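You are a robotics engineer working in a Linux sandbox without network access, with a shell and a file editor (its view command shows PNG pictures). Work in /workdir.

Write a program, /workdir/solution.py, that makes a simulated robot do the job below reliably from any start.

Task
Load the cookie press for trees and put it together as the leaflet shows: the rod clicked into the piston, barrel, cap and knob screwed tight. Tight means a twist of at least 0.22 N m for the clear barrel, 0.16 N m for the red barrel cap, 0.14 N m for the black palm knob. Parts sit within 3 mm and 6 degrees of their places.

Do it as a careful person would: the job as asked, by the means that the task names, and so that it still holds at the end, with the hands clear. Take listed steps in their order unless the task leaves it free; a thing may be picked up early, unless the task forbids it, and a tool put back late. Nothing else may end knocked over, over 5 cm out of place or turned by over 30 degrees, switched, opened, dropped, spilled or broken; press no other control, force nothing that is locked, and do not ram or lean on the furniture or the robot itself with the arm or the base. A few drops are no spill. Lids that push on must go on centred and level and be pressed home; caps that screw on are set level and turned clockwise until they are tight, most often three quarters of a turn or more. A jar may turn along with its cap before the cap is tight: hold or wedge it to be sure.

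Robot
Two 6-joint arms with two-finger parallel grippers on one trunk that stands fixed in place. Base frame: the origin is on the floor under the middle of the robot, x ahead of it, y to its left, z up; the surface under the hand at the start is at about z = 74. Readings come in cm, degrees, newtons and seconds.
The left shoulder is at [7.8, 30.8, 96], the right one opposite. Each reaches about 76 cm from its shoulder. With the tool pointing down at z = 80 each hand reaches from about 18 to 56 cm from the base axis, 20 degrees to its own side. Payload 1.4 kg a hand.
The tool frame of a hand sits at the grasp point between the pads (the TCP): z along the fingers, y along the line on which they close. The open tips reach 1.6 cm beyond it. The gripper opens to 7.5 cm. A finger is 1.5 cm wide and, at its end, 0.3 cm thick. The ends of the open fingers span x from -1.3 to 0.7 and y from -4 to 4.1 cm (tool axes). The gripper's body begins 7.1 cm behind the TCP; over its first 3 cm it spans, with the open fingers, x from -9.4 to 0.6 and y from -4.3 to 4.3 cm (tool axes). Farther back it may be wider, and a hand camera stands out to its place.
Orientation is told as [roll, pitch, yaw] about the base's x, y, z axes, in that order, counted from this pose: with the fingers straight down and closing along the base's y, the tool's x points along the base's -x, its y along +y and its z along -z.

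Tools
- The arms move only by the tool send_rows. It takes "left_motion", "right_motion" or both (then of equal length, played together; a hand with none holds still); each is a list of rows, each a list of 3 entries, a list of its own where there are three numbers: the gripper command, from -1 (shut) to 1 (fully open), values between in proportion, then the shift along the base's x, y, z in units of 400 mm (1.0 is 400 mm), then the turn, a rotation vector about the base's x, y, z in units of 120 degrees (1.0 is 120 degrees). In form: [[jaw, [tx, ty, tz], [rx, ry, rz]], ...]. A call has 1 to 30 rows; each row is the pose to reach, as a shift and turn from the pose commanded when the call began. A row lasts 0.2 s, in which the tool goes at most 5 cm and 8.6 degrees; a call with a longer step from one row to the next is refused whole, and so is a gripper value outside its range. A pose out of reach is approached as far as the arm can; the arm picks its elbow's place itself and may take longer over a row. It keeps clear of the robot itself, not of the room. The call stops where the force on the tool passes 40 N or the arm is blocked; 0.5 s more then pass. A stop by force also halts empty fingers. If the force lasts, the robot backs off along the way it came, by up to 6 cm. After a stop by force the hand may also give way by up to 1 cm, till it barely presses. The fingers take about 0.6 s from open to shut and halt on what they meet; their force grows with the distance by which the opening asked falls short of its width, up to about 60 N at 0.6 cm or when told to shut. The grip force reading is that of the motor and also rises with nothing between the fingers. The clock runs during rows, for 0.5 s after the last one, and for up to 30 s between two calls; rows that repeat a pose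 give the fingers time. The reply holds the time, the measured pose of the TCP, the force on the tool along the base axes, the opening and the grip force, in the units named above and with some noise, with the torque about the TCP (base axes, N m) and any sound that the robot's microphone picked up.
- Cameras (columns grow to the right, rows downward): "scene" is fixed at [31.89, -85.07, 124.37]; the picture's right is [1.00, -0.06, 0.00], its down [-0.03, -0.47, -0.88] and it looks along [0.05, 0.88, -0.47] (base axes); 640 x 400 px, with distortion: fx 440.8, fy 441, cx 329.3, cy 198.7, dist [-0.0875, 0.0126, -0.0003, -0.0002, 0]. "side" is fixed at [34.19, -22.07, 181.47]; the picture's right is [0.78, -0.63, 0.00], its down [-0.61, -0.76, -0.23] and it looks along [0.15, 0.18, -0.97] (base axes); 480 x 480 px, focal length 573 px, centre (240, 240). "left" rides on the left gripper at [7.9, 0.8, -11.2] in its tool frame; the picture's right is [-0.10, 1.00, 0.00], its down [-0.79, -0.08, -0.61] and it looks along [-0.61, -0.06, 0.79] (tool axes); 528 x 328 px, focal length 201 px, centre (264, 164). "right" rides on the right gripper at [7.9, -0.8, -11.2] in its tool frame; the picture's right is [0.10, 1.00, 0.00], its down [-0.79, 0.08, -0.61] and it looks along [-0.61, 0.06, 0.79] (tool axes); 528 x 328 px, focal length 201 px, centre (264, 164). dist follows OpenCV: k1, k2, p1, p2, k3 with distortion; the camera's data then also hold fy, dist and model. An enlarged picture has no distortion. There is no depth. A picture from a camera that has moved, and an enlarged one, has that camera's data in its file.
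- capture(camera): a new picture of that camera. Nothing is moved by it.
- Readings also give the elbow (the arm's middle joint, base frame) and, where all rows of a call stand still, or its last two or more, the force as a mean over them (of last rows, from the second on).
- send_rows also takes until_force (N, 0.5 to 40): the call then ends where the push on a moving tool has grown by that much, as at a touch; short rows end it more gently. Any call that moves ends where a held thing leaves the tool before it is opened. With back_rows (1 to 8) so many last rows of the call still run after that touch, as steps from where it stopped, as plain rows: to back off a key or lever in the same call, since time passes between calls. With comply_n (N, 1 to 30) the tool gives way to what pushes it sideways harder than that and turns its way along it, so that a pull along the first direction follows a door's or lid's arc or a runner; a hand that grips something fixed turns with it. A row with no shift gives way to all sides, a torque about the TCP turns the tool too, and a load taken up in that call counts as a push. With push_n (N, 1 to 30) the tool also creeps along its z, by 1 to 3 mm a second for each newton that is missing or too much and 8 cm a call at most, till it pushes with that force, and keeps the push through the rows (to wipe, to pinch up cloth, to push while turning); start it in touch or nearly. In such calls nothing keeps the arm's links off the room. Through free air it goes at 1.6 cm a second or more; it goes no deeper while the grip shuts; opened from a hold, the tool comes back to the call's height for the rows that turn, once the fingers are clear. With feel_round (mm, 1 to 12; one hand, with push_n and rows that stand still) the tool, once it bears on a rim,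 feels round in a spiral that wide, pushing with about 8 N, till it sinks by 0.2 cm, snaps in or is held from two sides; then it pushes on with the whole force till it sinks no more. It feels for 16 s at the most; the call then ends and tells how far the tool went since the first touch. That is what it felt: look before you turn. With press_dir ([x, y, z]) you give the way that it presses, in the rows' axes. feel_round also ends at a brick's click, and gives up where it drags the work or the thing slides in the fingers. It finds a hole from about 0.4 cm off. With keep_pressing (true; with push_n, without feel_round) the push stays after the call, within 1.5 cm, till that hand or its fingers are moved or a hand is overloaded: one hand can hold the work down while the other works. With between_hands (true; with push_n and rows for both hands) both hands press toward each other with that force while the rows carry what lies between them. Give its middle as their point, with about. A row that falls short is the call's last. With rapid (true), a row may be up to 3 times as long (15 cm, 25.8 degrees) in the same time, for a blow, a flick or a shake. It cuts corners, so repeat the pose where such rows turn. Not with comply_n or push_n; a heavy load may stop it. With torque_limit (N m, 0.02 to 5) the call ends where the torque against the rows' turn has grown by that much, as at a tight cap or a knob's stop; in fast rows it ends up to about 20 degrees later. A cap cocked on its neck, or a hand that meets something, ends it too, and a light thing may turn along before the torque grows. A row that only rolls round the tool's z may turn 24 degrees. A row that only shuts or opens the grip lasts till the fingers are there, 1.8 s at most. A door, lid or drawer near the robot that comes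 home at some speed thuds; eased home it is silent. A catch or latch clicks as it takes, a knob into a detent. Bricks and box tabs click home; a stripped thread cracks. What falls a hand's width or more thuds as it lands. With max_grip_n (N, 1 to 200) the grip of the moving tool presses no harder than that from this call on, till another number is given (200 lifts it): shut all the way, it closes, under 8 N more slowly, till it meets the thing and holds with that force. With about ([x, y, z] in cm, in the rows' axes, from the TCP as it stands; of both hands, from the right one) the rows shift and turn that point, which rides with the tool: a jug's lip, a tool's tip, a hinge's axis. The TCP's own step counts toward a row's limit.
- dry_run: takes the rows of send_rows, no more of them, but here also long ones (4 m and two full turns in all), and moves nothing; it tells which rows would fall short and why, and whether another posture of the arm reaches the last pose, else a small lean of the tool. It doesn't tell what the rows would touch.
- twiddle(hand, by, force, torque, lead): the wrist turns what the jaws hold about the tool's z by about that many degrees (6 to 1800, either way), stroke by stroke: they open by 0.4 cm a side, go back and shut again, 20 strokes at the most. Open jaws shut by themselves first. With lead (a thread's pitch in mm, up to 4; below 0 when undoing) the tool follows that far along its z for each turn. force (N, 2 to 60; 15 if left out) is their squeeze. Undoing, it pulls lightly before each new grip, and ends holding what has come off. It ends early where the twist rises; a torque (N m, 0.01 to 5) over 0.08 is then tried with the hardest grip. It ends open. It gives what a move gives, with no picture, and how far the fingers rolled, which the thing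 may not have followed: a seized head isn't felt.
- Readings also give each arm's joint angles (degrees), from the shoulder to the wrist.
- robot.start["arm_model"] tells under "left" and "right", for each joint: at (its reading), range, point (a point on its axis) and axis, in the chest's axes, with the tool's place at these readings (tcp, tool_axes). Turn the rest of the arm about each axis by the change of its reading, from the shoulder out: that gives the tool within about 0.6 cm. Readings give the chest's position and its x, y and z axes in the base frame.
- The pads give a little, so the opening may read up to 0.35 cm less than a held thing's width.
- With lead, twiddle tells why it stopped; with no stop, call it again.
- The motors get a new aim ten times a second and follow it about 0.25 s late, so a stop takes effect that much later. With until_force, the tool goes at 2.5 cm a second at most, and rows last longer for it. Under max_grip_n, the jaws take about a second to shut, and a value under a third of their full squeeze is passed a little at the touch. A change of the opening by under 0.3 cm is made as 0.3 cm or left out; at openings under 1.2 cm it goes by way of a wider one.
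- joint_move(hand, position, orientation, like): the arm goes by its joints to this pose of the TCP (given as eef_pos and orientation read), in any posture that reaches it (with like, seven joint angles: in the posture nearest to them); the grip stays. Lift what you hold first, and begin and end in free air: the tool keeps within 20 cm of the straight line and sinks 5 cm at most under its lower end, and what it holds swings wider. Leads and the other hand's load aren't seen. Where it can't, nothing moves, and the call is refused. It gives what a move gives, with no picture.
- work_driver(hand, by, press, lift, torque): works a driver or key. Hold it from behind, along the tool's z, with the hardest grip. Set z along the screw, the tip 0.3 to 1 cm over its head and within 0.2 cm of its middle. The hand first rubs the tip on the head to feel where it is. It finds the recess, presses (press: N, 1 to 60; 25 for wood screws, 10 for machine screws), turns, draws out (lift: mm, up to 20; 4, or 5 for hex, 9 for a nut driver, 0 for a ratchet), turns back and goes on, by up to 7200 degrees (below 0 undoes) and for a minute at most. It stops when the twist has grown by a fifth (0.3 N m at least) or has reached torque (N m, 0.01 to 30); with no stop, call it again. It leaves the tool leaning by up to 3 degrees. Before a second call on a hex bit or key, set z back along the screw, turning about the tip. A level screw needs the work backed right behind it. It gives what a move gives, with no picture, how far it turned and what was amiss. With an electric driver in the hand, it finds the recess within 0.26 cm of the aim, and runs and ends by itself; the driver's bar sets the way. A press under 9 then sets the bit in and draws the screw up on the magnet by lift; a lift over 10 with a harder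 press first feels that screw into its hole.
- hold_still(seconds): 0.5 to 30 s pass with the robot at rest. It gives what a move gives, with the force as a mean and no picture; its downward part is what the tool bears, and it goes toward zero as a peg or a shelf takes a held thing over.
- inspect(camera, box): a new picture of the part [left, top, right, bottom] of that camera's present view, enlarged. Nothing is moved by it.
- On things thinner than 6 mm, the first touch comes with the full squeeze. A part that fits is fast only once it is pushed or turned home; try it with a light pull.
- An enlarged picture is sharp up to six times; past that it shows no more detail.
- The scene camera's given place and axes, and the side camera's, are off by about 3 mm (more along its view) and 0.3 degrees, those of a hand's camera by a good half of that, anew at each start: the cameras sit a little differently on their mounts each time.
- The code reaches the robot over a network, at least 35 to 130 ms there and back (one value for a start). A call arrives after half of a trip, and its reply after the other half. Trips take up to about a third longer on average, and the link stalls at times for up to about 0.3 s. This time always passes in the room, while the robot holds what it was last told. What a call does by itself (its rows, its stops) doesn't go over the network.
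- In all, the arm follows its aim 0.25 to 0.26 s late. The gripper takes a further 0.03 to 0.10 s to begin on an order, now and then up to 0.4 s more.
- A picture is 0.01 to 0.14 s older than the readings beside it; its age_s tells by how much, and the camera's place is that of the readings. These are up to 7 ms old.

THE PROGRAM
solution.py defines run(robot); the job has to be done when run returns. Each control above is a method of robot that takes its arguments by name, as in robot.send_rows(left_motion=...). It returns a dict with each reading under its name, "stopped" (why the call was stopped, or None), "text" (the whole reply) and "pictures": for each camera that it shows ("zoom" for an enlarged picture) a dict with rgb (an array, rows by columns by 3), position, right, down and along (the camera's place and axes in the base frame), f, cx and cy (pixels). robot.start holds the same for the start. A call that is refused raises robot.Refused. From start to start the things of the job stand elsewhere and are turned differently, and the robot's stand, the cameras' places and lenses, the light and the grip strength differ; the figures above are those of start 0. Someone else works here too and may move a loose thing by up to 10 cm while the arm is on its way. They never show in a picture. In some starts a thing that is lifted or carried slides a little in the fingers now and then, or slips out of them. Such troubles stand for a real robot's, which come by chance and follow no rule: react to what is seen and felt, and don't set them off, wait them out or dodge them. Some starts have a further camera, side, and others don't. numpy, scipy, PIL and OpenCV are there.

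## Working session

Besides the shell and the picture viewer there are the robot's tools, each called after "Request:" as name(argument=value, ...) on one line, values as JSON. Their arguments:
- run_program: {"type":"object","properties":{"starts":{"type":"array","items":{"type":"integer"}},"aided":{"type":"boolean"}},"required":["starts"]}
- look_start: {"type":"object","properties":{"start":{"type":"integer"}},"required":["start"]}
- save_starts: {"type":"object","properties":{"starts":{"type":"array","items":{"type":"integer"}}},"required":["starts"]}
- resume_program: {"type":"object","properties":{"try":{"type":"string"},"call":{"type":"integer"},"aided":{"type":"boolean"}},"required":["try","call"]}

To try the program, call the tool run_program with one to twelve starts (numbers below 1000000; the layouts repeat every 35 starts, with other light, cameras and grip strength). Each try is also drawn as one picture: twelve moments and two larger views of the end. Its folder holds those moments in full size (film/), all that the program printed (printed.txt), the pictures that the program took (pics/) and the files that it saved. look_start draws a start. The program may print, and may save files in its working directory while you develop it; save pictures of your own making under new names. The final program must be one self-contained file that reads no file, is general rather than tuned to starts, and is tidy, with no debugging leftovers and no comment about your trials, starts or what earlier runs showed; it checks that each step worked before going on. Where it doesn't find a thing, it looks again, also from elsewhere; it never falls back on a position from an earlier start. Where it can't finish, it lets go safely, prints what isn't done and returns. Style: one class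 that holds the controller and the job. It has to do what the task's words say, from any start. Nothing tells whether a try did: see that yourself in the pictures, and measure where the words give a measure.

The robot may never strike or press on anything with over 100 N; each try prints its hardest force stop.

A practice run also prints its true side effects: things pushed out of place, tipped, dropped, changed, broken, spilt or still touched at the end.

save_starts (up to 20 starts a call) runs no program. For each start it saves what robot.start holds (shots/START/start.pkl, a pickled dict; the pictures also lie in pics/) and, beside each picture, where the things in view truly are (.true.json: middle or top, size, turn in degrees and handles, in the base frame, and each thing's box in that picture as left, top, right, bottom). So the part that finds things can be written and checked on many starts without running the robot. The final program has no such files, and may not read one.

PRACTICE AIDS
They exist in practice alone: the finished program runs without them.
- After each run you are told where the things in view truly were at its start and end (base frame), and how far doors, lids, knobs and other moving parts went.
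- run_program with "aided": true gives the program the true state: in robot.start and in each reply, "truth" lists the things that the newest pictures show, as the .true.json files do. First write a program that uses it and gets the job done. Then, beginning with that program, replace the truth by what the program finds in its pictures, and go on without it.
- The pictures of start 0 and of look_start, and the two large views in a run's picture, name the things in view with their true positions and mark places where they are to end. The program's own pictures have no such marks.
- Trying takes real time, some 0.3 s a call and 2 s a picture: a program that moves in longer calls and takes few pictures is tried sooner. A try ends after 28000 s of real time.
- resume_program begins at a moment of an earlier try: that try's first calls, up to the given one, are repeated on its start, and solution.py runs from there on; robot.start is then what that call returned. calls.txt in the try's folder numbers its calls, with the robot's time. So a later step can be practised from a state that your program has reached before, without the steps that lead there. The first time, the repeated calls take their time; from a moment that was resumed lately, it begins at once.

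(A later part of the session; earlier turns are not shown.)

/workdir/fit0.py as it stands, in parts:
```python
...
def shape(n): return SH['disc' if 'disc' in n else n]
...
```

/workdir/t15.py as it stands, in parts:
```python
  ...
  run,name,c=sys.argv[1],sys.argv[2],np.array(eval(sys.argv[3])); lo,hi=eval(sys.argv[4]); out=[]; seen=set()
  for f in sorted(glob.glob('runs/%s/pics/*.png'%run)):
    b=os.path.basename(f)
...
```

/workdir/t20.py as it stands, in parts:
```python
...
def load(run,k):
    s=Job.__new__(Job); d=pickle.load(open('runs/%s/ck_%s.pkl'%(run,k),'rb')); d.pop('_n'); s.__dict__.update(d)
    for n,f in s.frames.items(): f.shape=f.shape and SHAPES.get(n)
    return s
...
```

Request:
run_program(starts=[66,67,68,69,70,71,72,73], aided=false)

```text
start 66: the program ran to its end; ended at 1082 s after 792 calls; force stops 0; side effects: none; picture: runs/054_start66/film.png
truly, at the start (base frame, cm): foot ring middle [51.9, 22.4, 75.3], turned -32.0 degrees; green tree disc middle [39.0, 31.0, 76.3], turned -90.0 degrees; dough log middle [47.1, 35.6, 77.8], turned 40.0 degrees; white piston middle [31.4, -7.1, 75.1], turned -126.0 degrees; orange stop collar middle [33.6, -23.0, 75.2], turned -30.0 degrees; clear barrel middle [49.9, -0.9, 76.6], turned 147.0 degrees; steel rod middle [55.0, -12.0, 80.1], turned -90.0 degrees; red barrel cap middle [52.3, 11.1, 75.0], turned -161.0 degrees; black palm knob middle [41.0, -33.0, 75.4], turned -134.0 degrees; pink heart disc middle [39.0, 22.5, 76.3], turned -90.0 degrees; yellow star disc middle [39.0, 39.5, 76.3], turned -90.0 degrees; white coaster middle [54.0, 35.0, 74.3], turned -90.0 degrees; leaflet middle [70.6, -6.8, 87.3], turned -99.0 degrees
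truly, at the end (base frame, cm): foot ring middle [31.1, 7.3, 75.3], turned 171.0 degrees; green tree disc middle [31.1, 7.3, 75.3], turned 127.0 degrees; dough log middle [31.0, 7.1, 79.3], turned -30.0 degrees; white piston middle [31.1, 7.3, 84.2], turned -178.0 degrees; orange stop collar middle [31.1, 7.3, 87.6], turned -11.0 degrees; clear barrel middle [31.1, 7.3, 80.5], turned -136.0 degrees; steel rod middle [31.1, 7.3, 89.4], turned -122.0 degrees; red barrel cap middle [31.1, 7.3, 85.4], turned 168.0 degrees; black palm knob middle [31.1, 7.3, 95.2], turned -111.0 degrees; yellow star disc middle [39.0, 39.5, 76.3], turned -90.0 degrees; pink heart disc middle [39.0, 22.5, 76.3], turned -90.0 degrees; white coaster middle [54.0, 35.0, 74.3], turned -90.0 degrees
Trouble with 'screw the barrel tight': the barrel slipped out of the right hand
Trouble with 'screw the barrel tight': the barrel slipped out of the right hand
The cookie press is ready.

start 67: the program ran to its end; ended at 986 s after 717 calls; force stops 0; side effects: none; picture: runs/054_start67/film.png
truly, at the start (base frame, cm): foot ring middle [35.1, -15.5, 75.3], turned 71.0 degrees; green tree disc middle [29.0, 31.0, 76.3], turned -90.0 degrees; dough log middle [38.9, 22.8, 77.8], turned -22.0 degrees; white piston middle [51.2, -25.3, 75.1], turned 178.0 degrees; orange stop collar middle [30.3, -8.3, 75.2], turned -162.0 degrees; clear barrel middle [41.1, 3.5, 76.6], turned 122.0 degrees; steel rod middle [45.0, -12.0, 80.1], turned -90.0 degrees; red barrel cap middle [30.2, 7.2, 75.0], turned 66.0 degrees; black palm knob middle [43.7, -25.1, 75.4], turned -111.0 degrees; pink heart disc middle [29.0, 22.5, 76.3], turned -90.0 degrees; yellow star disc middle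 [29.0, 39.5, 76.3], turned -90.0 degrees; white coaster middle [44.0, 35.0, 74.3], turned -90.0 degrees
truly, at the end (base frame, cm): foot ring middle [27.3, -1.7, 75.3], turned -5.0 degrees; green tree disc middle [27.4, -1.8, 75.3], turned 155.0 degrees; dough log middle [27.5, -1.7, 79.3], turned -124.0 degrees; white piston middle [27.3, -1.7, 84.2], turned -178.0 degrees; orange stop collar middle [27.3, -1.7, 87.6], turned 11.0 degrees; clear barrel middle [27.3, -1.7, 80.5], turned -153.0 degrees; steel rod middle [27.3, -1.7, 89.4], turned -90.0 degrees; red barrel cap middle [27.3, -1.7, 85.4], turned -105.0 degrees; black palm knob middle [27.3, -1.7, 95.2], turned -78.0 degrees; yellow star disc middle [29.0, 39.5, 76.3], turned -90.0 degrees; pink heart disc middle [29.0, 22.5, 76.3], turned -90.0 degrees; white coaster middle [44.0, 35.0, 74.3], turned -90.0 degrees
Trouble with 'load the dough': the dough has been moved
The cookie press is ready.

start 68: the program ran to its end; ended at 723 s after 643 calls; force stops 0; side effects: cp heart tipped; cp heart was pushed out of place; picture: runs/054_start68/film.png
truly, at the start (base frame, cm): foot ring middle [44.2, -20.3, 75.3], turned -105.0 degrees; green tree disc middle [34.2, 15.7, 76.3], turned -91.0 degrees; dough log middle [63.4, 22.1, 77.8], turned -30.0 degrees; white piston middle [42.6, -38.8, 75.1], turned -165.0 degrees; orange stop collar middle [52.3, -23.5, 75.2], turned -108.0 degrees; clear barrel middle [26.1, 2.2, 76.6], turned -133.0 degrees; steel rod middle [50.0, -27.0, 80.1], turned -90.0 degrees; red barrel cap middle [42.4, -1.7, 75.0], turned 150.0 degrees; black palm knob middle [56.0, -9.2, 75.4], turned 63.0 degrees; pink heart disc middle [34.0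, 7.5, 76.3], turned -90.0 degrees; yellow star disc middle [34.0, 24.5, 76.3], turned -90.0 degrees; white coaster middle [49.0, 20.0, 74.3], turned -90.0 degrees
truly, at the end (base frame, cm): foot ring middle [31.1, -7.8, 75.3], turned -149.0 degrees; green tree disc middle [31.1, -7.7, 75.3], turned -101.0 degrees; dough log middle [31.2, -7.7, 79.3], turned -80.0 degrees; white piston middle [31.1, -7.8, 84.2], turned -101.0 degrees; orange stop collar middle [52.3, -23.5, 75.2], turned -108.0 degrees; clear barrel middle [31.1, -7.8, 80.5], turned -169.0 degrees; steel rod middle [30.8, 0.7, 75.2], turned -26.0 degrees; red barrel cap middle [42.4, -1.7, 75.0], turned 150.0 degrees; black palm knob middle [56.0, -9.2, 75.4], turned 63.0 degrees; yellow star disc middle [34.0, 24.5, 76.3], turned -90.0 degrees; white coaster middle [49.0, 20.0, 74.3], turned -90.0 degrees
Trouble with 'screw the barrel tight': the barrel is the wrong way up
Trouble with 'screw the barrel tight': the left arm finds no free way
Trouble with 'click the rod into the piston': the rod does not go in
Trouble with 'click the rod into the piston': the piston is not where it was
Trouble with 'click the rod into the piston': the rod does not click into the piston
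Trouble with 'click the rod into the piston': the rod does not click into the piston
Trouble with 'click the rod into the piston': the rod does not click into the piston
Trouble with 'click the rod into the piston': the rod does not click into the piston
Trouble with 'click the rod into the piston': the rod does not click into the piston
Trouble with 'click the rod into the piston': the rod does not click into the piston
Trouble with 'clear the hands': the rod is not where it was
Not done: click the rod into the piston; screw the cap tight; slide the collar on; screw the knob tight

start 69: the program ran to its end; ended at 1027 s after 770 calls; force stops 0; side effects: none; picture: runs/054_start69/film.png
truly, at the start (base frame, cm): foot ring middle [42.3, -22.6, 75.3], turned 47.0 degrees; green tree disc middle [34.0, 21.0, 76.3], turned -90.0 degrees; dough log middle [51.7, 4.1, 77.8], turned -177.0 degrees; white piston middle [50.6, -41.6, 75.1], turned -100.0 degrees; orange stop collar middle [31.5, -28.1, 75.2], turned 10.0 degrees; clear barrel middle [60.0, 0.0, 76.6], turned 89.0 degrees; steel rod middle [50.0, -22.0, 80.1], turned -90.0 degrees; red barrel cap middle [32.4, -52.4, 75.0], turned 88.0 degrees; black palm knob middle [45.0, -5.6, 75.4], turned -156.0 degrees; pink heart disc middle [34.0, 12.5, 76.3], turned -90.0 degrees; yellow star disc middle [34.0, 29.5, 76.3], turned -90.0 degrees; white coaster middle [49.0, 25.0, 74.3], turned -90.0 degrees
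truly, at the end (base frame, cm): foot ring middle [26.4, -1.8, 75.3], turned 37.0 degrees; dough log middle [26.5, -1.8, 79.3], turned 135.0 degrees; white piston middle [26.4, -1.8, 84.2], turned -18.0 degrees; orange stop collar middle [26.4, -1.8, 87.6], turned 58.0 degrees; clear barrel middle [26.4, -1.8, 80.5], turned -103.0 degrees; steel rod middle [26.4, -1.8, 89.4], turned -75.0 degrees; red barrel cap middle [26.4, -1.8, 85.4], turned 54.0 degrees; black palm knob middle [26.4, -1.8, 95.2], turned -148.0 degrees; yellow star disc middle [34.0, 29.5, 76.3], turned -90.0 degrees; pink heart disc middle [34.0, 12.5, 76.3], turned -90.0 degrees; white coaster middle [49.0, 25.0, 74.3], turned -90.0 degrees
Trouble with 'screw the barrel tight': the barrel is the wrong way up
The cookie press is ready.

start 70: the program ran to its end; ended at 1033 s after 788 calls; force stops 0; side effects: none; picture: runs/054_start70/film.png
truly, at the start (base frame, cm): foot ring middle [47.3, -2.7, 75.3], turned -17.0 degrees; green tree disc middle [39.0, 31.0, 76.3], turned -90.0 degrees; dough log middle [58.7, 9.8, 77.8], turned 96.0 degrees; white piston middle [39.5, 10.5, 75.1], turned 33.0 degrees; orange stop collar middle [33.0, -26.9, 75.2], turned 61.0 degrees; clear barrel middle [48.3, 10.8, 76.6], turned 106.0 degrees; steel rod middle [55.0, -12.0, 80.1], turned -90.0 degrees; red barrel cap middle [46.9, -37.3, 75.0], turned -166.0 degrees; black palm knob middle [49.4, -21.6, 75.4], turned 46.0 degrees; yellow star disc middle [39.0, 39.5, 76.3], turned -90.0 degrees; pink heart disc middle [39.0, 22.5, 76.3], turned -90.0 degrees; white coaster middle [54.0, 35.0, 74.3], turned -90.0 degrees
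truly, at the end (base frame, cm): foot ring middle [28.9, -4.0, 75.3], turned 29.0 degrees; green tree disc middle [29.0, -4.1, 75.3], turned 143.0 degrees; dough log middle [28.9, -4.1, 79.3], turned 41.0 degrees; white piston middle [28.9, -4.1, 84.2], turned -21.0 degrees; orange stop collar middle [28.8, -4.0, 87.6], turned 91.0 degrees; clear barrel middle [28.9, -4.0, 80.5], turned 73.0 degrees; steel rod middle [28.9, -4.1, 89.4], turned -87.0 degrees; red barrel cap middle [28.9, -4.0, 85.4], turned 166.0 degrees; black palm knob middle [28.9, -4.1, 95.2], turned 84.0 degrees; yellow star disc middle [39.0, 39.5, 76.3], turned -90.0 degrees; pink heart disc middle [39.0, 22.5, 76.3], turned -90.0 degrees; white coaster middle [54.0, 35.0, 74.3], turned -90.0 degrees
Trouble with 'screw the barrel tight': the barrel is the wrong way up
The cookie press is ready.

start 71: the program ran to its end; ended at 1102 s after 912 calls; force stops 0; side effects: none; picture: runs/054_start71/film.png
truly, at the start (base frame, cm): foot ring middle [42.3, -8.4, 75.3], turned 22.0 degrees; green tree disc middle [34.0, 26.0, 76.3], turned -90.0 degrees; dough log middle [54.6, 11.9, 77.8], turned 69.0 degrees; white piston middle [33.0, 1.6, 75.1], turned 140.0 degrees; orange stop collar middle [45.1, -22.1, 75.2], turned -52.0 degrees; clear barrel middle [45.5, 12.9, 76.6], turned 66.0 degrees; steel rod middle [50.0, -17.0, 80.1], turned -90.0 degrees; red barrel cap middle [30.2, -39.8, 75.0], turned -98.0 degrees; black palm knob middle [36.1, -24.6, 75.4], turned 138.0 degrees; pink heart disc middle [34.0, 17.5, 76.3], turned -90.0 degrees; yellow star disc middle [34.0, 34.5, 76.3], turned -90.0 degrees; white coaster middle [49.0, 30.0, 74.3], turned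 -90.0 degrees
truly, at the end (base frame, cm): foot ring middle [27.7, -10.0, 75.3], turned -23.0 degrees; green tree disc middle [27.8, -10.0, 75.3], turned 106.0 degrees; dough log middle [27.6, -10.1, 79.3], turned 12.0 degrees; white piston middle [27.7, -10.0, 84.2], turned 114.0 degrees; orange stop collar middle [27.7, -10.0, 87.6], turned -19.0 degrees; clear barrel middle [27.7, -10.0, 80.5], turned 72.0 degrees; steel rod middle [27.7, -10.0, 89.4], turned -84.0 degrees; red barrel cap middle [27.7, -10.0, 85.4], turned 55.0 degrees; black palm knob middle [27.7, -10.0, 95.2], turned 163.0 degrees; yellow star disc middle [34.0, 34.5, 76.3], turned -90.0 degrees; pink heart disc middle [34.0, 17.5, 76.3], turned -90.0 degrees; white coaster middle [49.0, 30.0, 74.3], turned -90.0 degrees
Trouble with 'screw the barrel tight': the barrel is the wrong way up
The cookie press is ready.

start 72: the program ran to its end; ended at 1233 s after 1079 calls; force stops 0; side effects: none; picture: runs/054_start72/film.png
truly, at the start (base frame, cm): foot ring middle [47.3, -17.6, 75.3], turned -151.0 degrees; green tree disc middle [33.6, 15.4, 76.3], turned -88.0 degrees; dough log middle [56.4, -14.3, 77.8], turned 121.0 degrees; white piston middle [34.2, -23.7, 75.1], turned 160.0 degrees; orange stop collar middle [46.1, -7.4, 75.2], turned 62.0 degrees; clear barrel middle [39.4, 0.6, 76.6], turned -14.0 degrees; steel rod middle [50.0, -27.0, 80.1], turned -90.0 degrees; red barrel cap middle [45.9, -46.8, 75.0], turned 8.0 degrees; black palm knob middle [36.0, -50.5, 75.4], turned 64.0 degrees; yellow star disc middle [34.0, 24.5, 76.3], turned -90.0 degrees; white coaster middle [49.0, 20.0, 74.3], turned -90.0 degrees; pink heart disc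 middle [34.0, 7.5, 76.3], turned -90.0 degrees
truly, at the end (base frame, cm): foot ring middle [24.9, -13.1, 75.3], turned -142.0 degrees; green tree disc middle [24.9, -13.0, 75.3], turned -102.0 degrees; dough log middle [25.1, -13.2, 79.3], turned 137.0 degrees; white piston middle [24.9, -13.1, 84.2], turned 178.0 degrees; orange stop collar middle [24.9, -13.1, 87.6], turned 59.0 degrees; clear barrel middle [24.9, -13.1, 80.5], turned 124.0 degrees; steel rod middle [24.9, -13.1, 89.4], turned -54.0 degrees; red barrel cap middle [24.9, -13.1, 85.4], turned 122.0 degrees; black palm knob middle [24.9, -13.1, 95.2], turned 132.0 degrees; yellow star disc middle [34.0, 24.5, 76.3], turned -90.0 degrees; white coaster middle [49.0, 20.0, 74.3], turned -90.0 degrees; pink heart disc middle [34.0, 7.5, 76.3], turned -90.0 degrees
Trouble with 'stand the foot ring up': the ring is not where it was
Trouble with 'lay the tree disc into the ring': the disc does not go in
Trouble with 'screw the barrel tight': the barrel is the wrong way up
The cookie press is ready.

start 73: the program ran to its end; ended at 1080 s after 832 calls; force stops 0; side effects: none; picture: runs/054_start73/film.png
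truly, at the start (base frame, cm): foot ring middle [60.2, -13.3, 75.3], turned 75.0 degrees; green tree disc middle [39.3, 40.4, 76.3], turned -88.0 degrees; dough log middle [44.6, 35.1, 76.6], turned 61.0 degrees; white piston middle [51.7, 13.9, 75.1], turned -17.0 degrees; orange stop collar middle [50.3, -13.9, 75.2], turned -33.0 degrees; clear barrel middle [30.8, 39.7, 76.6], turned -46.0 degrees; steel rod middle [55.0, -2.0, 80.1], turned -90.0 degrees; red barrel cap middle [46.5, -35.0, 75.0], turned -44.0 degrees; black palm knob middle [39.8, 10.2, 75.4], turned 120.0 degrees; pink heart disc middle [34.3, 30.1, 74.7], turned -107.0 degrees
truly, at the end (base frame, cm): foot ring middle [31.5, -2.4, 75.3], turned 39.0 degrees; green tree disc middle [31.5, -2.4, 75.3], turned 79.0 degrees; dough log middle [31.4, -2.3, 79.3], turned 26.0 degrees; white piston middle [31.5, -2.4, 84.2], turned -105.0 degrees; orange stop collar middle [31.5, -2.4, 87.6], turned -15.0 degrees; clear barrel middle [31.5, -2.4, 80.5], turned 8.0 degrees; steel rod middle [31.5, -2.4, 89.4], turned -138.0 degrees; red barrel cap middle [31.5, -2.4, 85.4], turned -98.0 degrees; black palm knob middle [31.5, -2.4, 95.2], turned 55.0 degrees; pink heart disc middle [34.3, 30.1, 74.7], turned -107.0 degrees; yellow star disc middle [39.0, 49.5, 76.3], turned -90.0 degrees; white coaster middle [53.5, 37.9, 74.3], turned -84.0 degrees
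Trouble with 'screw the barrel tight': the barrel is the wrong way up
The cookie press is ready.
```

View /workdir/runs/054_start68/film.png

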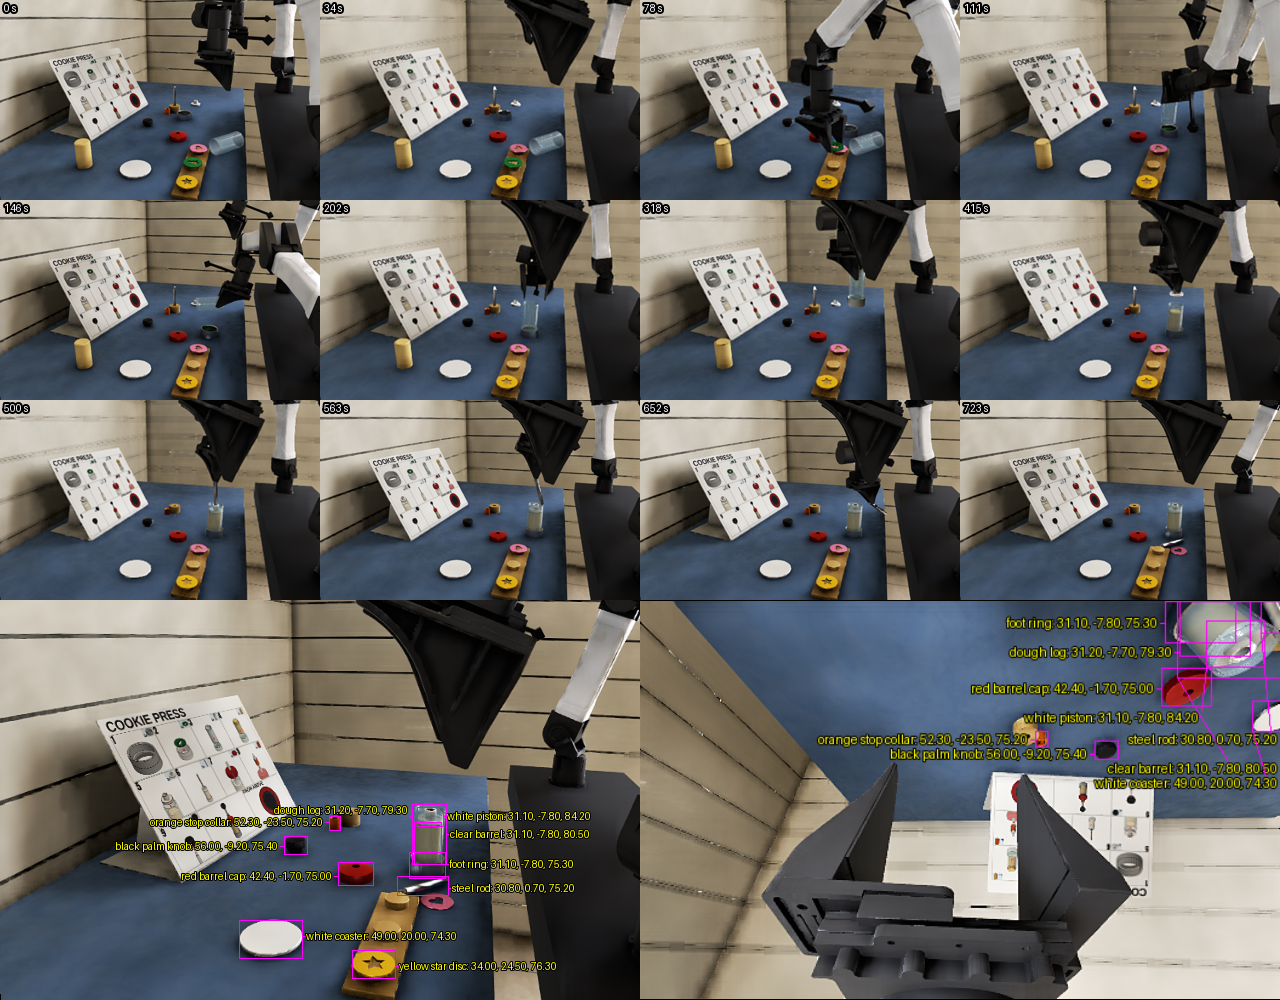

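```bash
cd /workdir && ls runs/054_start68 runs/054_start68/film && ls runs/054_start68/pics | wc -l && ls runs/054_start68/pics | head -8 && head -c 1500 runs/054_start68/calls.txt && wc runs/054_start68/calls.txt
```

```text
runs/054_start68:
calls.txt
film
film.png
pics
printed.txt
solution.py

runs/054_start68/film:
00_0s.png
01_34s.png
02_78s.png
03_111s.png
04_146s.png
05_202s.png
06_318s.png
07_415s.png
08_500s.png
09_563s.png
10_652s.png
11_723s.png
512
000_left.json
000_left.png
000_right.json
000_right.png
000_scene.json
000_scene.png
000_side.json
000_side.png
1 2.6 s send_rows
2 4.2 s send_rows
3 4.3 s capture
4 6.6 s inspect
5 7.3 s inspect
6 7.8 s inspect
7 8.3 s inspect
8 8.9 s inspect
9 9.5 s inspect
10 10.0 s inspect
11 10.4 s inspect
12 12.6 s inspect
13 13.7 s inspect
14 14.6 s inspect
15 15.1 s inspect
16 15.7 s inspect
17 16.7 s inspect
18 19.0 s inspect
19 19.4 s inspect
20 21.6 s send_rows
21 21.6 s capture
22 23.5 s inspect
23 25.5 s send_rows
24 25.6 s capture
25 28.6 s send_rows
26 30.4 s send_rows
27 30.5 s capture
28 34.0 s send_rows
29 34.1 s capture
30 37.5 s send_rows
31 38.7 s send_rows
32 42.1 s send_rows
33 42.1 s capture
34 43.4 s inspect
35 43.6 s inspect
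36 45.1 s send_rows
37 45.2 s inspect
38 46.7 s send_rows
39 47.6 s send_rows
40 49.4 s send_rows
41 51.0 s send_rows
42 51.1 s inspect
43 53.2 s send_rows
44 53.3 s inspect
45 55.1 s send_rows
46 55.2 s inspect
47 57.1 s send_rows
48 58.1 s send_rows
49 59.2 s send_rows
50 60.6 s send_rows
51 60.7 s inspect
52 60.9 s capture
53 65.1 s send_rows
54 66.1 s send_rows
55 68.7 s send_rows
56 68.7 s capture
57 69.9 s inspect
58 70.1 s inspect
59 71.6 s send_rows
60 71.7 s inspect
61 73.2 s send_rows
62 74.2 s send_rows
63 76.6 s send_rows
64 78.1 s send_rows
65 78.2 s inspect
66 80.8 s send_rows
67 80.8 s inspect
68 81.0 s inspect
69 82.3 s send_rows
70 82.3 s inspect
71 82.5 s inspect
72 83.6 s send_rows
73 83.7 s inspect
74 83.8 s inspect
75 84.9 s send_rows
76 85.9 s send_rows
77 86.9 s send_rows
78 87.0 s inspect
79 87.2 s inspect
80 88.4 s send_rows
81 89.  643  2572 13433 runs/054_start68/calls.txt
```

```bash
cd /workdir && awk '$2>410' runs/054_start68/calls.txt | awk '{printf "%s:%d%s ", $1,$2,substr($4,1,1)}' | fold -w 200; echo; ls runs/054_start68/pics | grep png | tail -135 | tr '\n' ' '; cat runs/054_start68/pics/$(ls runs/054_start68/pics | grep json | tail -3 | head -1) | head -c 900
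```

```text
342:410s 343:410i 344:414s 345:414i 346:414i 347:415i 348:416s 349:416i 350:416i 351:417s 352:418s 353:418i 354:419i 355:420s 356:421s 357:422s 358:424s 359:424i 360:424i 361:424i 362:424c 363:426s 36
4:429s 365:429c 366:430i 367:430i 368:432s 369:432i 370:433s 371:434s 372:435s 373:437s 374:437i 375:441s 376:441i 377:441i 378:441i 379:442s 380:443s 381:444s 382:445s 383:445i 384:445i 385:447s 386:
448s 387:449s 388:450s 389:451s 390:451i 391:451i 392:453s 393:454s 394:454s 395:455s 396:457s 397:458s 398:459s 399:462s 400:466s 401:473s 402:474s 403:475s 404:476s 405:476i 406:476i 407:477s 408:47
9s 409:480s 410:481s 411:482s 412:483s 413:484s 414:485s 415:486s 416:486i 417:486i 418:487s 419:488s 420:489s 421:490s 422:491s 423:492s 424:493s 425:495s 426:496s 427:497s 428:499s 429:504s 430:510s
 431:511s 432:513s 433:514s 434:514i 435:514i 436:515s 437:516s 438:517s 439:518s 440:519s 441:520s 442:521s 443:522s 444:523s 445:523i 446:523i 447:524s 448:526s 449:527s 450:528s 451:529s 452:531s 4
53:533s 454:538s 455:544s 456:545s 457:546s 458:547s 459:548s 460:550s 461:550c 462:552s 463:553i 464:553i 465:553i 466:554s 467:555s 468:557s 469:558s 470:559s 471:560s 472:560i 473:560i 474:560i 475
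:560i 476:560i 477:561i 478:562s 479:563s 480:563c 481:564i 482:567s 483:567i 484:567i 485:567i 486:569s 487:569i 488:569i 489:570s 490:571s 491:572s 492:572i 493:572i 494:573s 495:574s 496:576s 497:5
77s 498:579s 499:580s 500:581s 501:583s 502:584s 503:585s 504:586s 505:588s 506:588c 507:592s 508:592i 509:592i 510:592i 511:593s 512:593i 513:594i 514:595s 515:596s 516:596i 517:596i 518:598s 519:599
s 520:600s 521:602s 522:603s 523:605s 524:605s 525:606s 526:607s 527:610s 528:610c 529:614s 530:614i 531:614i 532:614i 533:614i 534:616s 535:616i 536:616i 537:617s 538:617i 539:617i 540:619s 541:620s 
542:621s 543:623s 544:624s 545:626s 546:627s 547:628s 548:629s 549:630s 550:631s 551:631c 552:635s 553:635i 554:635i 555:635i 556:637s 557:637i 558:637i 559:638s 560:638i 561:638i 562:640s 563:641s 56
4:643s 565:645s 566:646s 567:647s 568:648s 569:649s 570:650s 571:652s 572:652c 573:656s 574:656i 575:656i 576:657i 577:658s 578:658i 579:658i 580:659s 581:659i 582:659i 583:661s 584:662s 585:664s 586:
665s 587:667s 588:668s 589:669s 590:670s 591:671s 592:672s 593:674s 594:674c 595:678s 596:678i 597:678i 598:678i 599:680s 600:680i 601:680i 602:680i 603:682s 604:682i 605:682i 606:682i 607:683s 608:68
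4s 609:686s 610:687s 611:688s 612:689s 613:691s 614:692s 615:694s 616:694s 617:696s 618:697s 619:699s 620:703s 621:703i 622:703i 623:705s 624:705i 625:705i 626:706s 627:707s 628:708s 629:709s 630:710s
 631:711s 632:713s 633:714s 634:714i 635:714i 636:714i 637:715i 638:715i 639:716s 640:717s 641:718s 642:719s 643:722s 
300_zoom.png 302_zoom.png 303_zoom.png 318_zoom.png 319_zoom.png 323_zoom.png 327_zoom.png 328_zoom.png 329_zoom.png 330_zoom.png 331_scene.png 335_left.png 336_zoom.png 337_zoom.png 339_zoom.png 343_zoom.png 346_zoom.png 347_zoom.png 348_zoom.png 350_zoom.png 351_zoom.png 353_zoom.png 354_zoom.png 364_zoom.png 365_zoom.png 366_zoom.png 367_zoom.png 368_scene.png 372_right.png 373_zoom.png 374_zoom.png 376_zoom.png 381_zoom.png 384_zoom.png 385_zoom.png 386_zoom.png 388_zoom.png 389_zoom.png 392_zoom.png 393_zoom.png 398_zoom.png 399_zoom.png 400_zoom.png 401_scene.png 404_right.png 405_zoom.png 406_zoom.png 408_zoom.png 413_zoom.png 415_zoom.png 416_zoom.png 417_zoom.png 422_zoom.png 423_zoom.png 430_zoom.png 431_zoom.png 446_zoom.png 447_zoom.png 457_zoom.png 458_zoom.png 476_zoom.png 477_zoom.png 487_zoom.png 488_zoom.png 504_scene.png 506_zoom.png 507_zoom.png 508_zoom.png 515_zoom.png 516_zoom.png 517_zoom.png 518_zoom.png 519_zoom.png 520_zoom.png 523_scene.png 524_zoom.png 526_zoom.png 527_zoom.png 528_zoom.png 530_zoom.png 531_zoom.png 535_zoom.png 536_zoom.png 549_scene.png 551_zoom.png 552_zoom.png 553_zoom.png 555_zoom.png 556_zoom.png 559_zoom.png 560_zoom.png 571_scene.png 573_zoom.png 574_zoom.png 575_zoom.png 576_zoom.png 578_zoom.png 579_zoom.png 581_zoom.png 582_zoom.png 594_scene.png 596_zoom.png 597_zoom.png 598_zoom.png 600_zoom.png 601_zoom.png 603_zoom.png 604_zoom.png 615_scene.png 617_zoom.png 618_zoom.png 619_zoom.png 621_zoom.png 622_zoom.png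 624_zoom.png 625_zoom.png 637_scene.png 639_zoom.png 640_zoom.png 641_zoom.png 643_zoom.png 644_zoom.png 645_zoom.png 647_zoom.png 648_zoom.png 649_zoom.png 664_zoom.png 665_zoom.png 667_zoom.png 668_zoom.png 678_zoom.png 679_zoom.png 680_zoom.png 681_zoom.png 682_zoom.png {"position": [25.21, 73.09, 112.02], "right": [-0.9584, -0.2853, 0.0], "down": [-0.0839, 0.2817, -0.9558], "along": [0.2727, -0.9161, -0.2939], "f": 2509.6, "cx": -227.5, "cy": -107.0, "age_s": 0.03}
```

```bash
cd /workdir && cat > cs.py <<'EOF'
import sys,glob,cv2,numpy as np,json
run,a,b=sys.argv[1],int(sys.argv[2]),int(sys.argv[3]); S=int(sys.argv[4]) if len(sys.argv)>4 else 260; n=int(sys.argv[5]) if len(sys.argv)>5 else 6
fs=[f for f in sorted(glob.glob('runs/%s/pics/*.png'%run),key=lambda f:int(f.split('/')[-1].split('_')[0])) if a<=int(f.split('/')[-1].split('_')[0])<=b]
T=[]
for f in fs:
    im=cv2.imread(f); k=S/max(im.shape[:2]); im=cv2.resize(im,None,fx=k,fy=k,interpolation=cv2.INTER_AREA); t=np.zeros((S,S,3),np.uint8); t[:im.shape[0],:im.shape[1]]=im[:S,:S]
    cv2.putText(t,f.split('/')[-1][:-4],(3,14),0,.45,(0,255,255),1); T.append(t)
while len(T)%n: T.append(np.zeros((S,S,3),np.uint8))
cv2.imwrite('/tmp/cs.png',np.vstack([np.hstack(T[i:i+n]) for i in range(0,len(T),n)]))
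EOF
python cs.py 054_start68 401 520 230 7
```

```text
(no output)
```

View /tmp/cs.png

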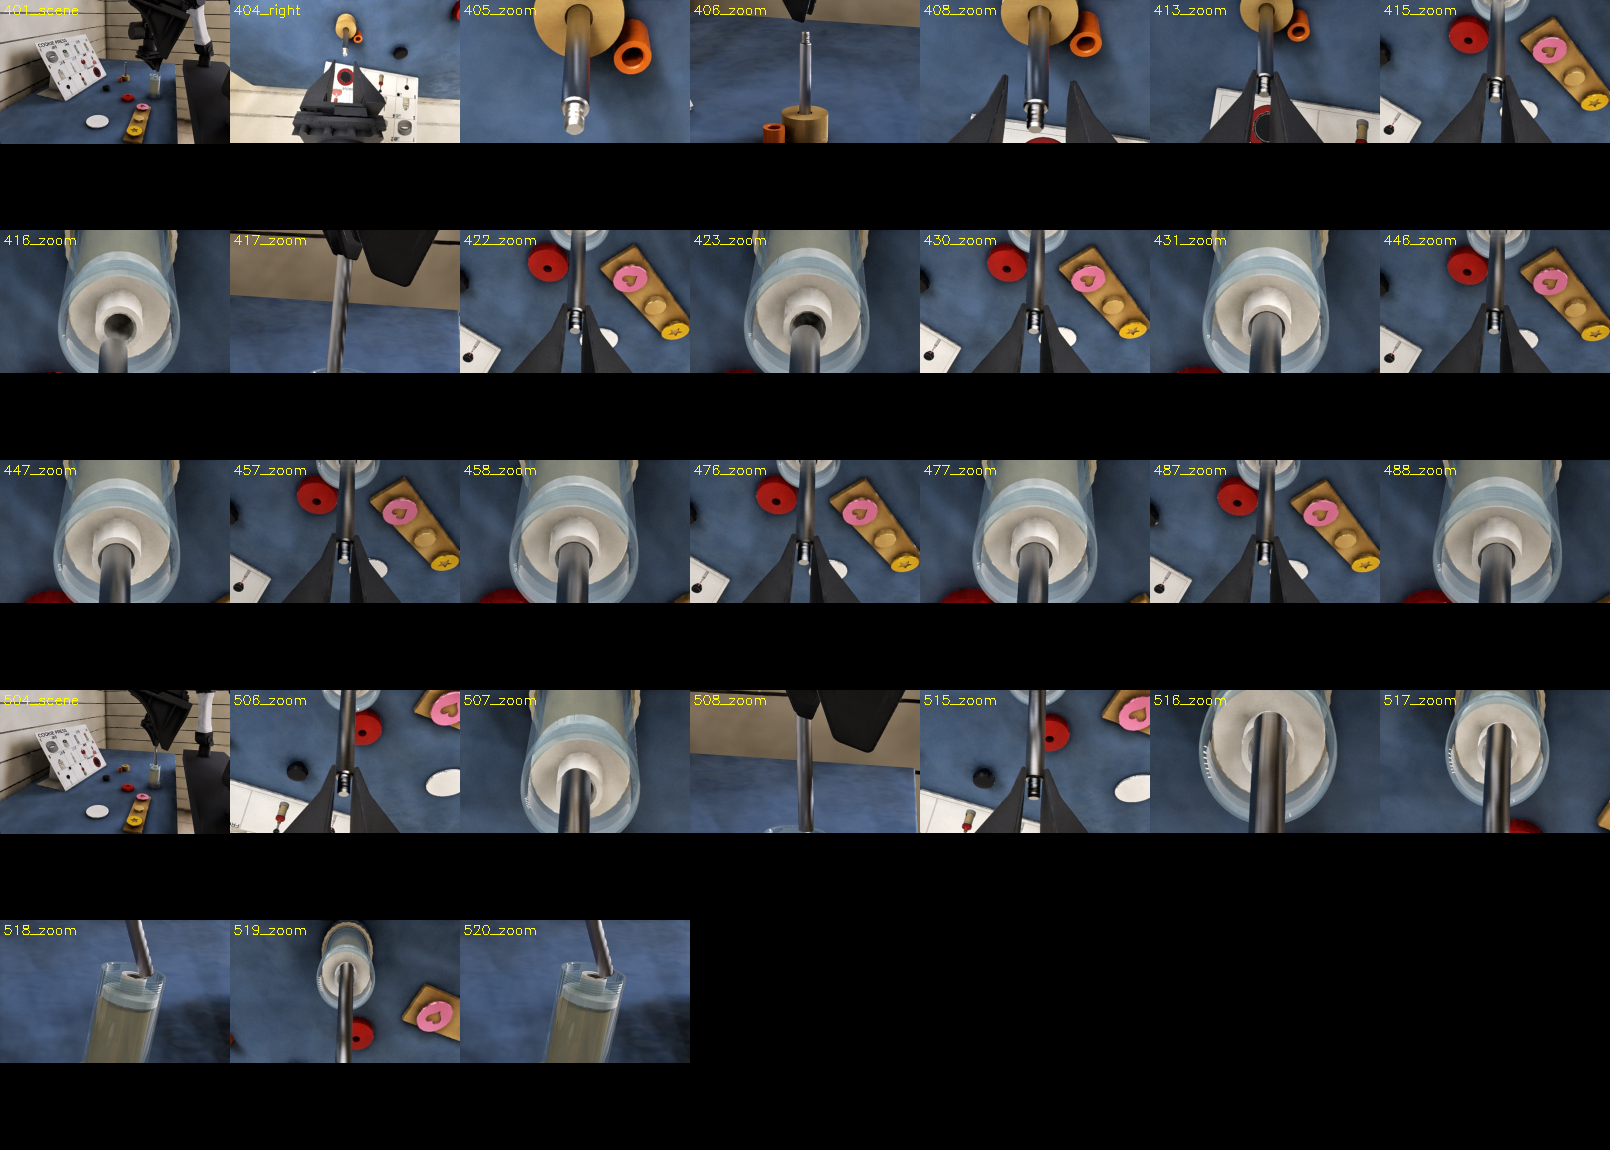

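```bash
cd /workdir && python - <<'EOF'
import json,glob,numpy as np
np.set_printoptions(precision=2,suppress=True)
for n in (404,405,408,413,415,416,422,423,430,431,446,447,457,458,476,477,487,488,506,507,515,516,517,519,524,526,530,535):
    f=glob.glob('runs/054_start68/pics/%d_*.json'%n)[0]; j=json.load(open(f))
    R=np.array([j['right'],j['down'],j['along']]).T
    Rm=np.array([[0.10,1,0],[-.79,.08,-.61],[-.61,.06,.79]]).T
    Rt=R@np.linalg.inv(Rm); p=np.array(j['position'])-Rt@[7.9,-.8,-11.2]
    print(n,'tcp',p,'z',Rt[:,2],'x',Rt[:,0],'f',j['f'])
EOF
python - <<'EOF'
import cv2,numpy as np
T=[cv2.imread('/workdir/runs/054_start68/pics/%d_zoom.png'%n) for n in (406,417,508,416,423,431,447,458,477)]
T=[cv2.resize(t,(528,330)) for t in T]
cv2.imwrite('/tmp/cs.png',np.vstack([np.hstack(T[i:i+3]) for i in (0,3,6)]))
EOF
```

```text
404 tcp [ 50.07 -26.85  88.77] z [ 0.29  0.01 -0.96] x [-0.95 -0.01 -0.29] f 201.4
405 tcp [ 50.06 -26.84  88.78] z [ 0.29  0.01 -0.96] x [-0.95 -0.01 -0.29] f 892.7
408 tcp [ 49.86 -26.84  84.51] z [ 0.28  0.01 -0.96] x [-0.96  0.01 -0.28] f 674.1
413 tcp [ 49.59 -26.89  87.38] z [ 0.26  0.   -0.97] x [-0.96  0.01 -0.26] f 516.1
415 tcp [30.66 -7.61 97.13] z [ 0.2   0.23 -0.95] x [-0.69 -0.65 -0.3 ] f 550.5
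416 tcp [30.66 -7.62 97.12] z [ 0.2   0.23 -0.95] x [-0.69 -0.65 -0.3 ] f 1119.7
422 tcp [30.69 -7.4  96.66] z [ 0.22  0.23 -0.95] x [-0.69 -0.65 -0.32] f 550.5
423 tcp [30.69 -7.4  96.65] z [ 0.22  0.23 -0.95] x [-0.69 -0.65 -0.32] f 1119.7
430 tcp [30.54 -7.42 96.38] z [ 0.23  0.24 -0.95] x [-0.68 -0.65 -0.33] f 541.5
431 tcp [30.55 -7.43 96.38] z [ 0.23  0.24 -0.95] x [-0.68 -0.65 -0.33] f 1119.7
446 tcp [30.53 -7.38 95.39] z [ 0.24  0.24 -0.94] x [-0.68 -0.64 -0.34] f 541.5
447 tcp [30.5  -7.37 95.4 ] z [ 0.24  0.24 -0.94] x [-0.68 -0.64 -0.34] f 1082.9
457 tcp [30.55 -7.45 95.28] z [ 0.24  0.25 -0.94] x [-0.68 -0.64 -0.34] f 541.5
458 tcp [30.55 -7.46 95.28] z [ 0.24  0.25 -0.94] x [-0.68 -0.64 -0.34] f 1101.0
476 tcp [30.67 -7.45 95.44] z [ 0.24  0.25 -0.94] x [-0.68 -0.65 -0.34] f 545.9
477 tcp [30.64 -7.42 95.44] z [ 0.24  0.25 -0.94] x [-0.68 -0.65 -0.34] f 1065.5
487 tcp [30.52 -7.44 95.3 ] z [ 0.24  0.24 -0.94] x [-0.68 -0.64 -0.34] f 541.5
488 tcp [30.52 -7.44 95.3 ] z [ 0.24  0.24 -0.94] x [-0.68 -0.64 -0.34] f 1101.0
506 tcp [30.37 -7.49 97.08] z [ 0.31  0.1  -0.95] x [-0.91 -0.24 -0.32] f 545.9
507 tcp [30.37 -7.5  97.07] z [ 0.31  0.1  -0.95] x [-0.91 -0.24 -0.32] f 1082.9
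515 tcp [30.51 -7.32 96.32] z [ 0.29  0.11 -0.95] x [-0.92 -0.24 -0.3 ] f 550.5
516 tcp [30.5  -7.31 96.32] z [ 0.29  0.11 -0.95] x [-0.92 -0.24 -0.3 ] f 1139.0
517 tcp [30.51 -7.31 96.32] z [ 0.29  0.11 -0.95] x [-0.92 -0.24 -0.3 ] f 857.9
519 tcp [30.51 -7.31 96.32] z [ 0.29  0.11 -0.95] x [-0.92 -0.24 -0.3 ] f 482.2
524 tcp [ 28.98  60.35 108.55] z [ 0.27 -0.9   0.35] x [-0.19  0.31  0.93] f 2933.8
526 tcp [30.33 -7.59 96.48] z [ 0.09  0.28 -0.96] x [-0.26 -0.92 -0.29] f 555.1
530 tcp [30.57 -7.22 95.43] z [ 0.09  0.3  -0.95] x [-0.26 -0.91 -0.31] f 550.5
535 tcp [30.75 -7.1  94.67] z [ 0.08  0.28 -0.96] x [-0.26 -0.92 -0.29] f 555.1
```

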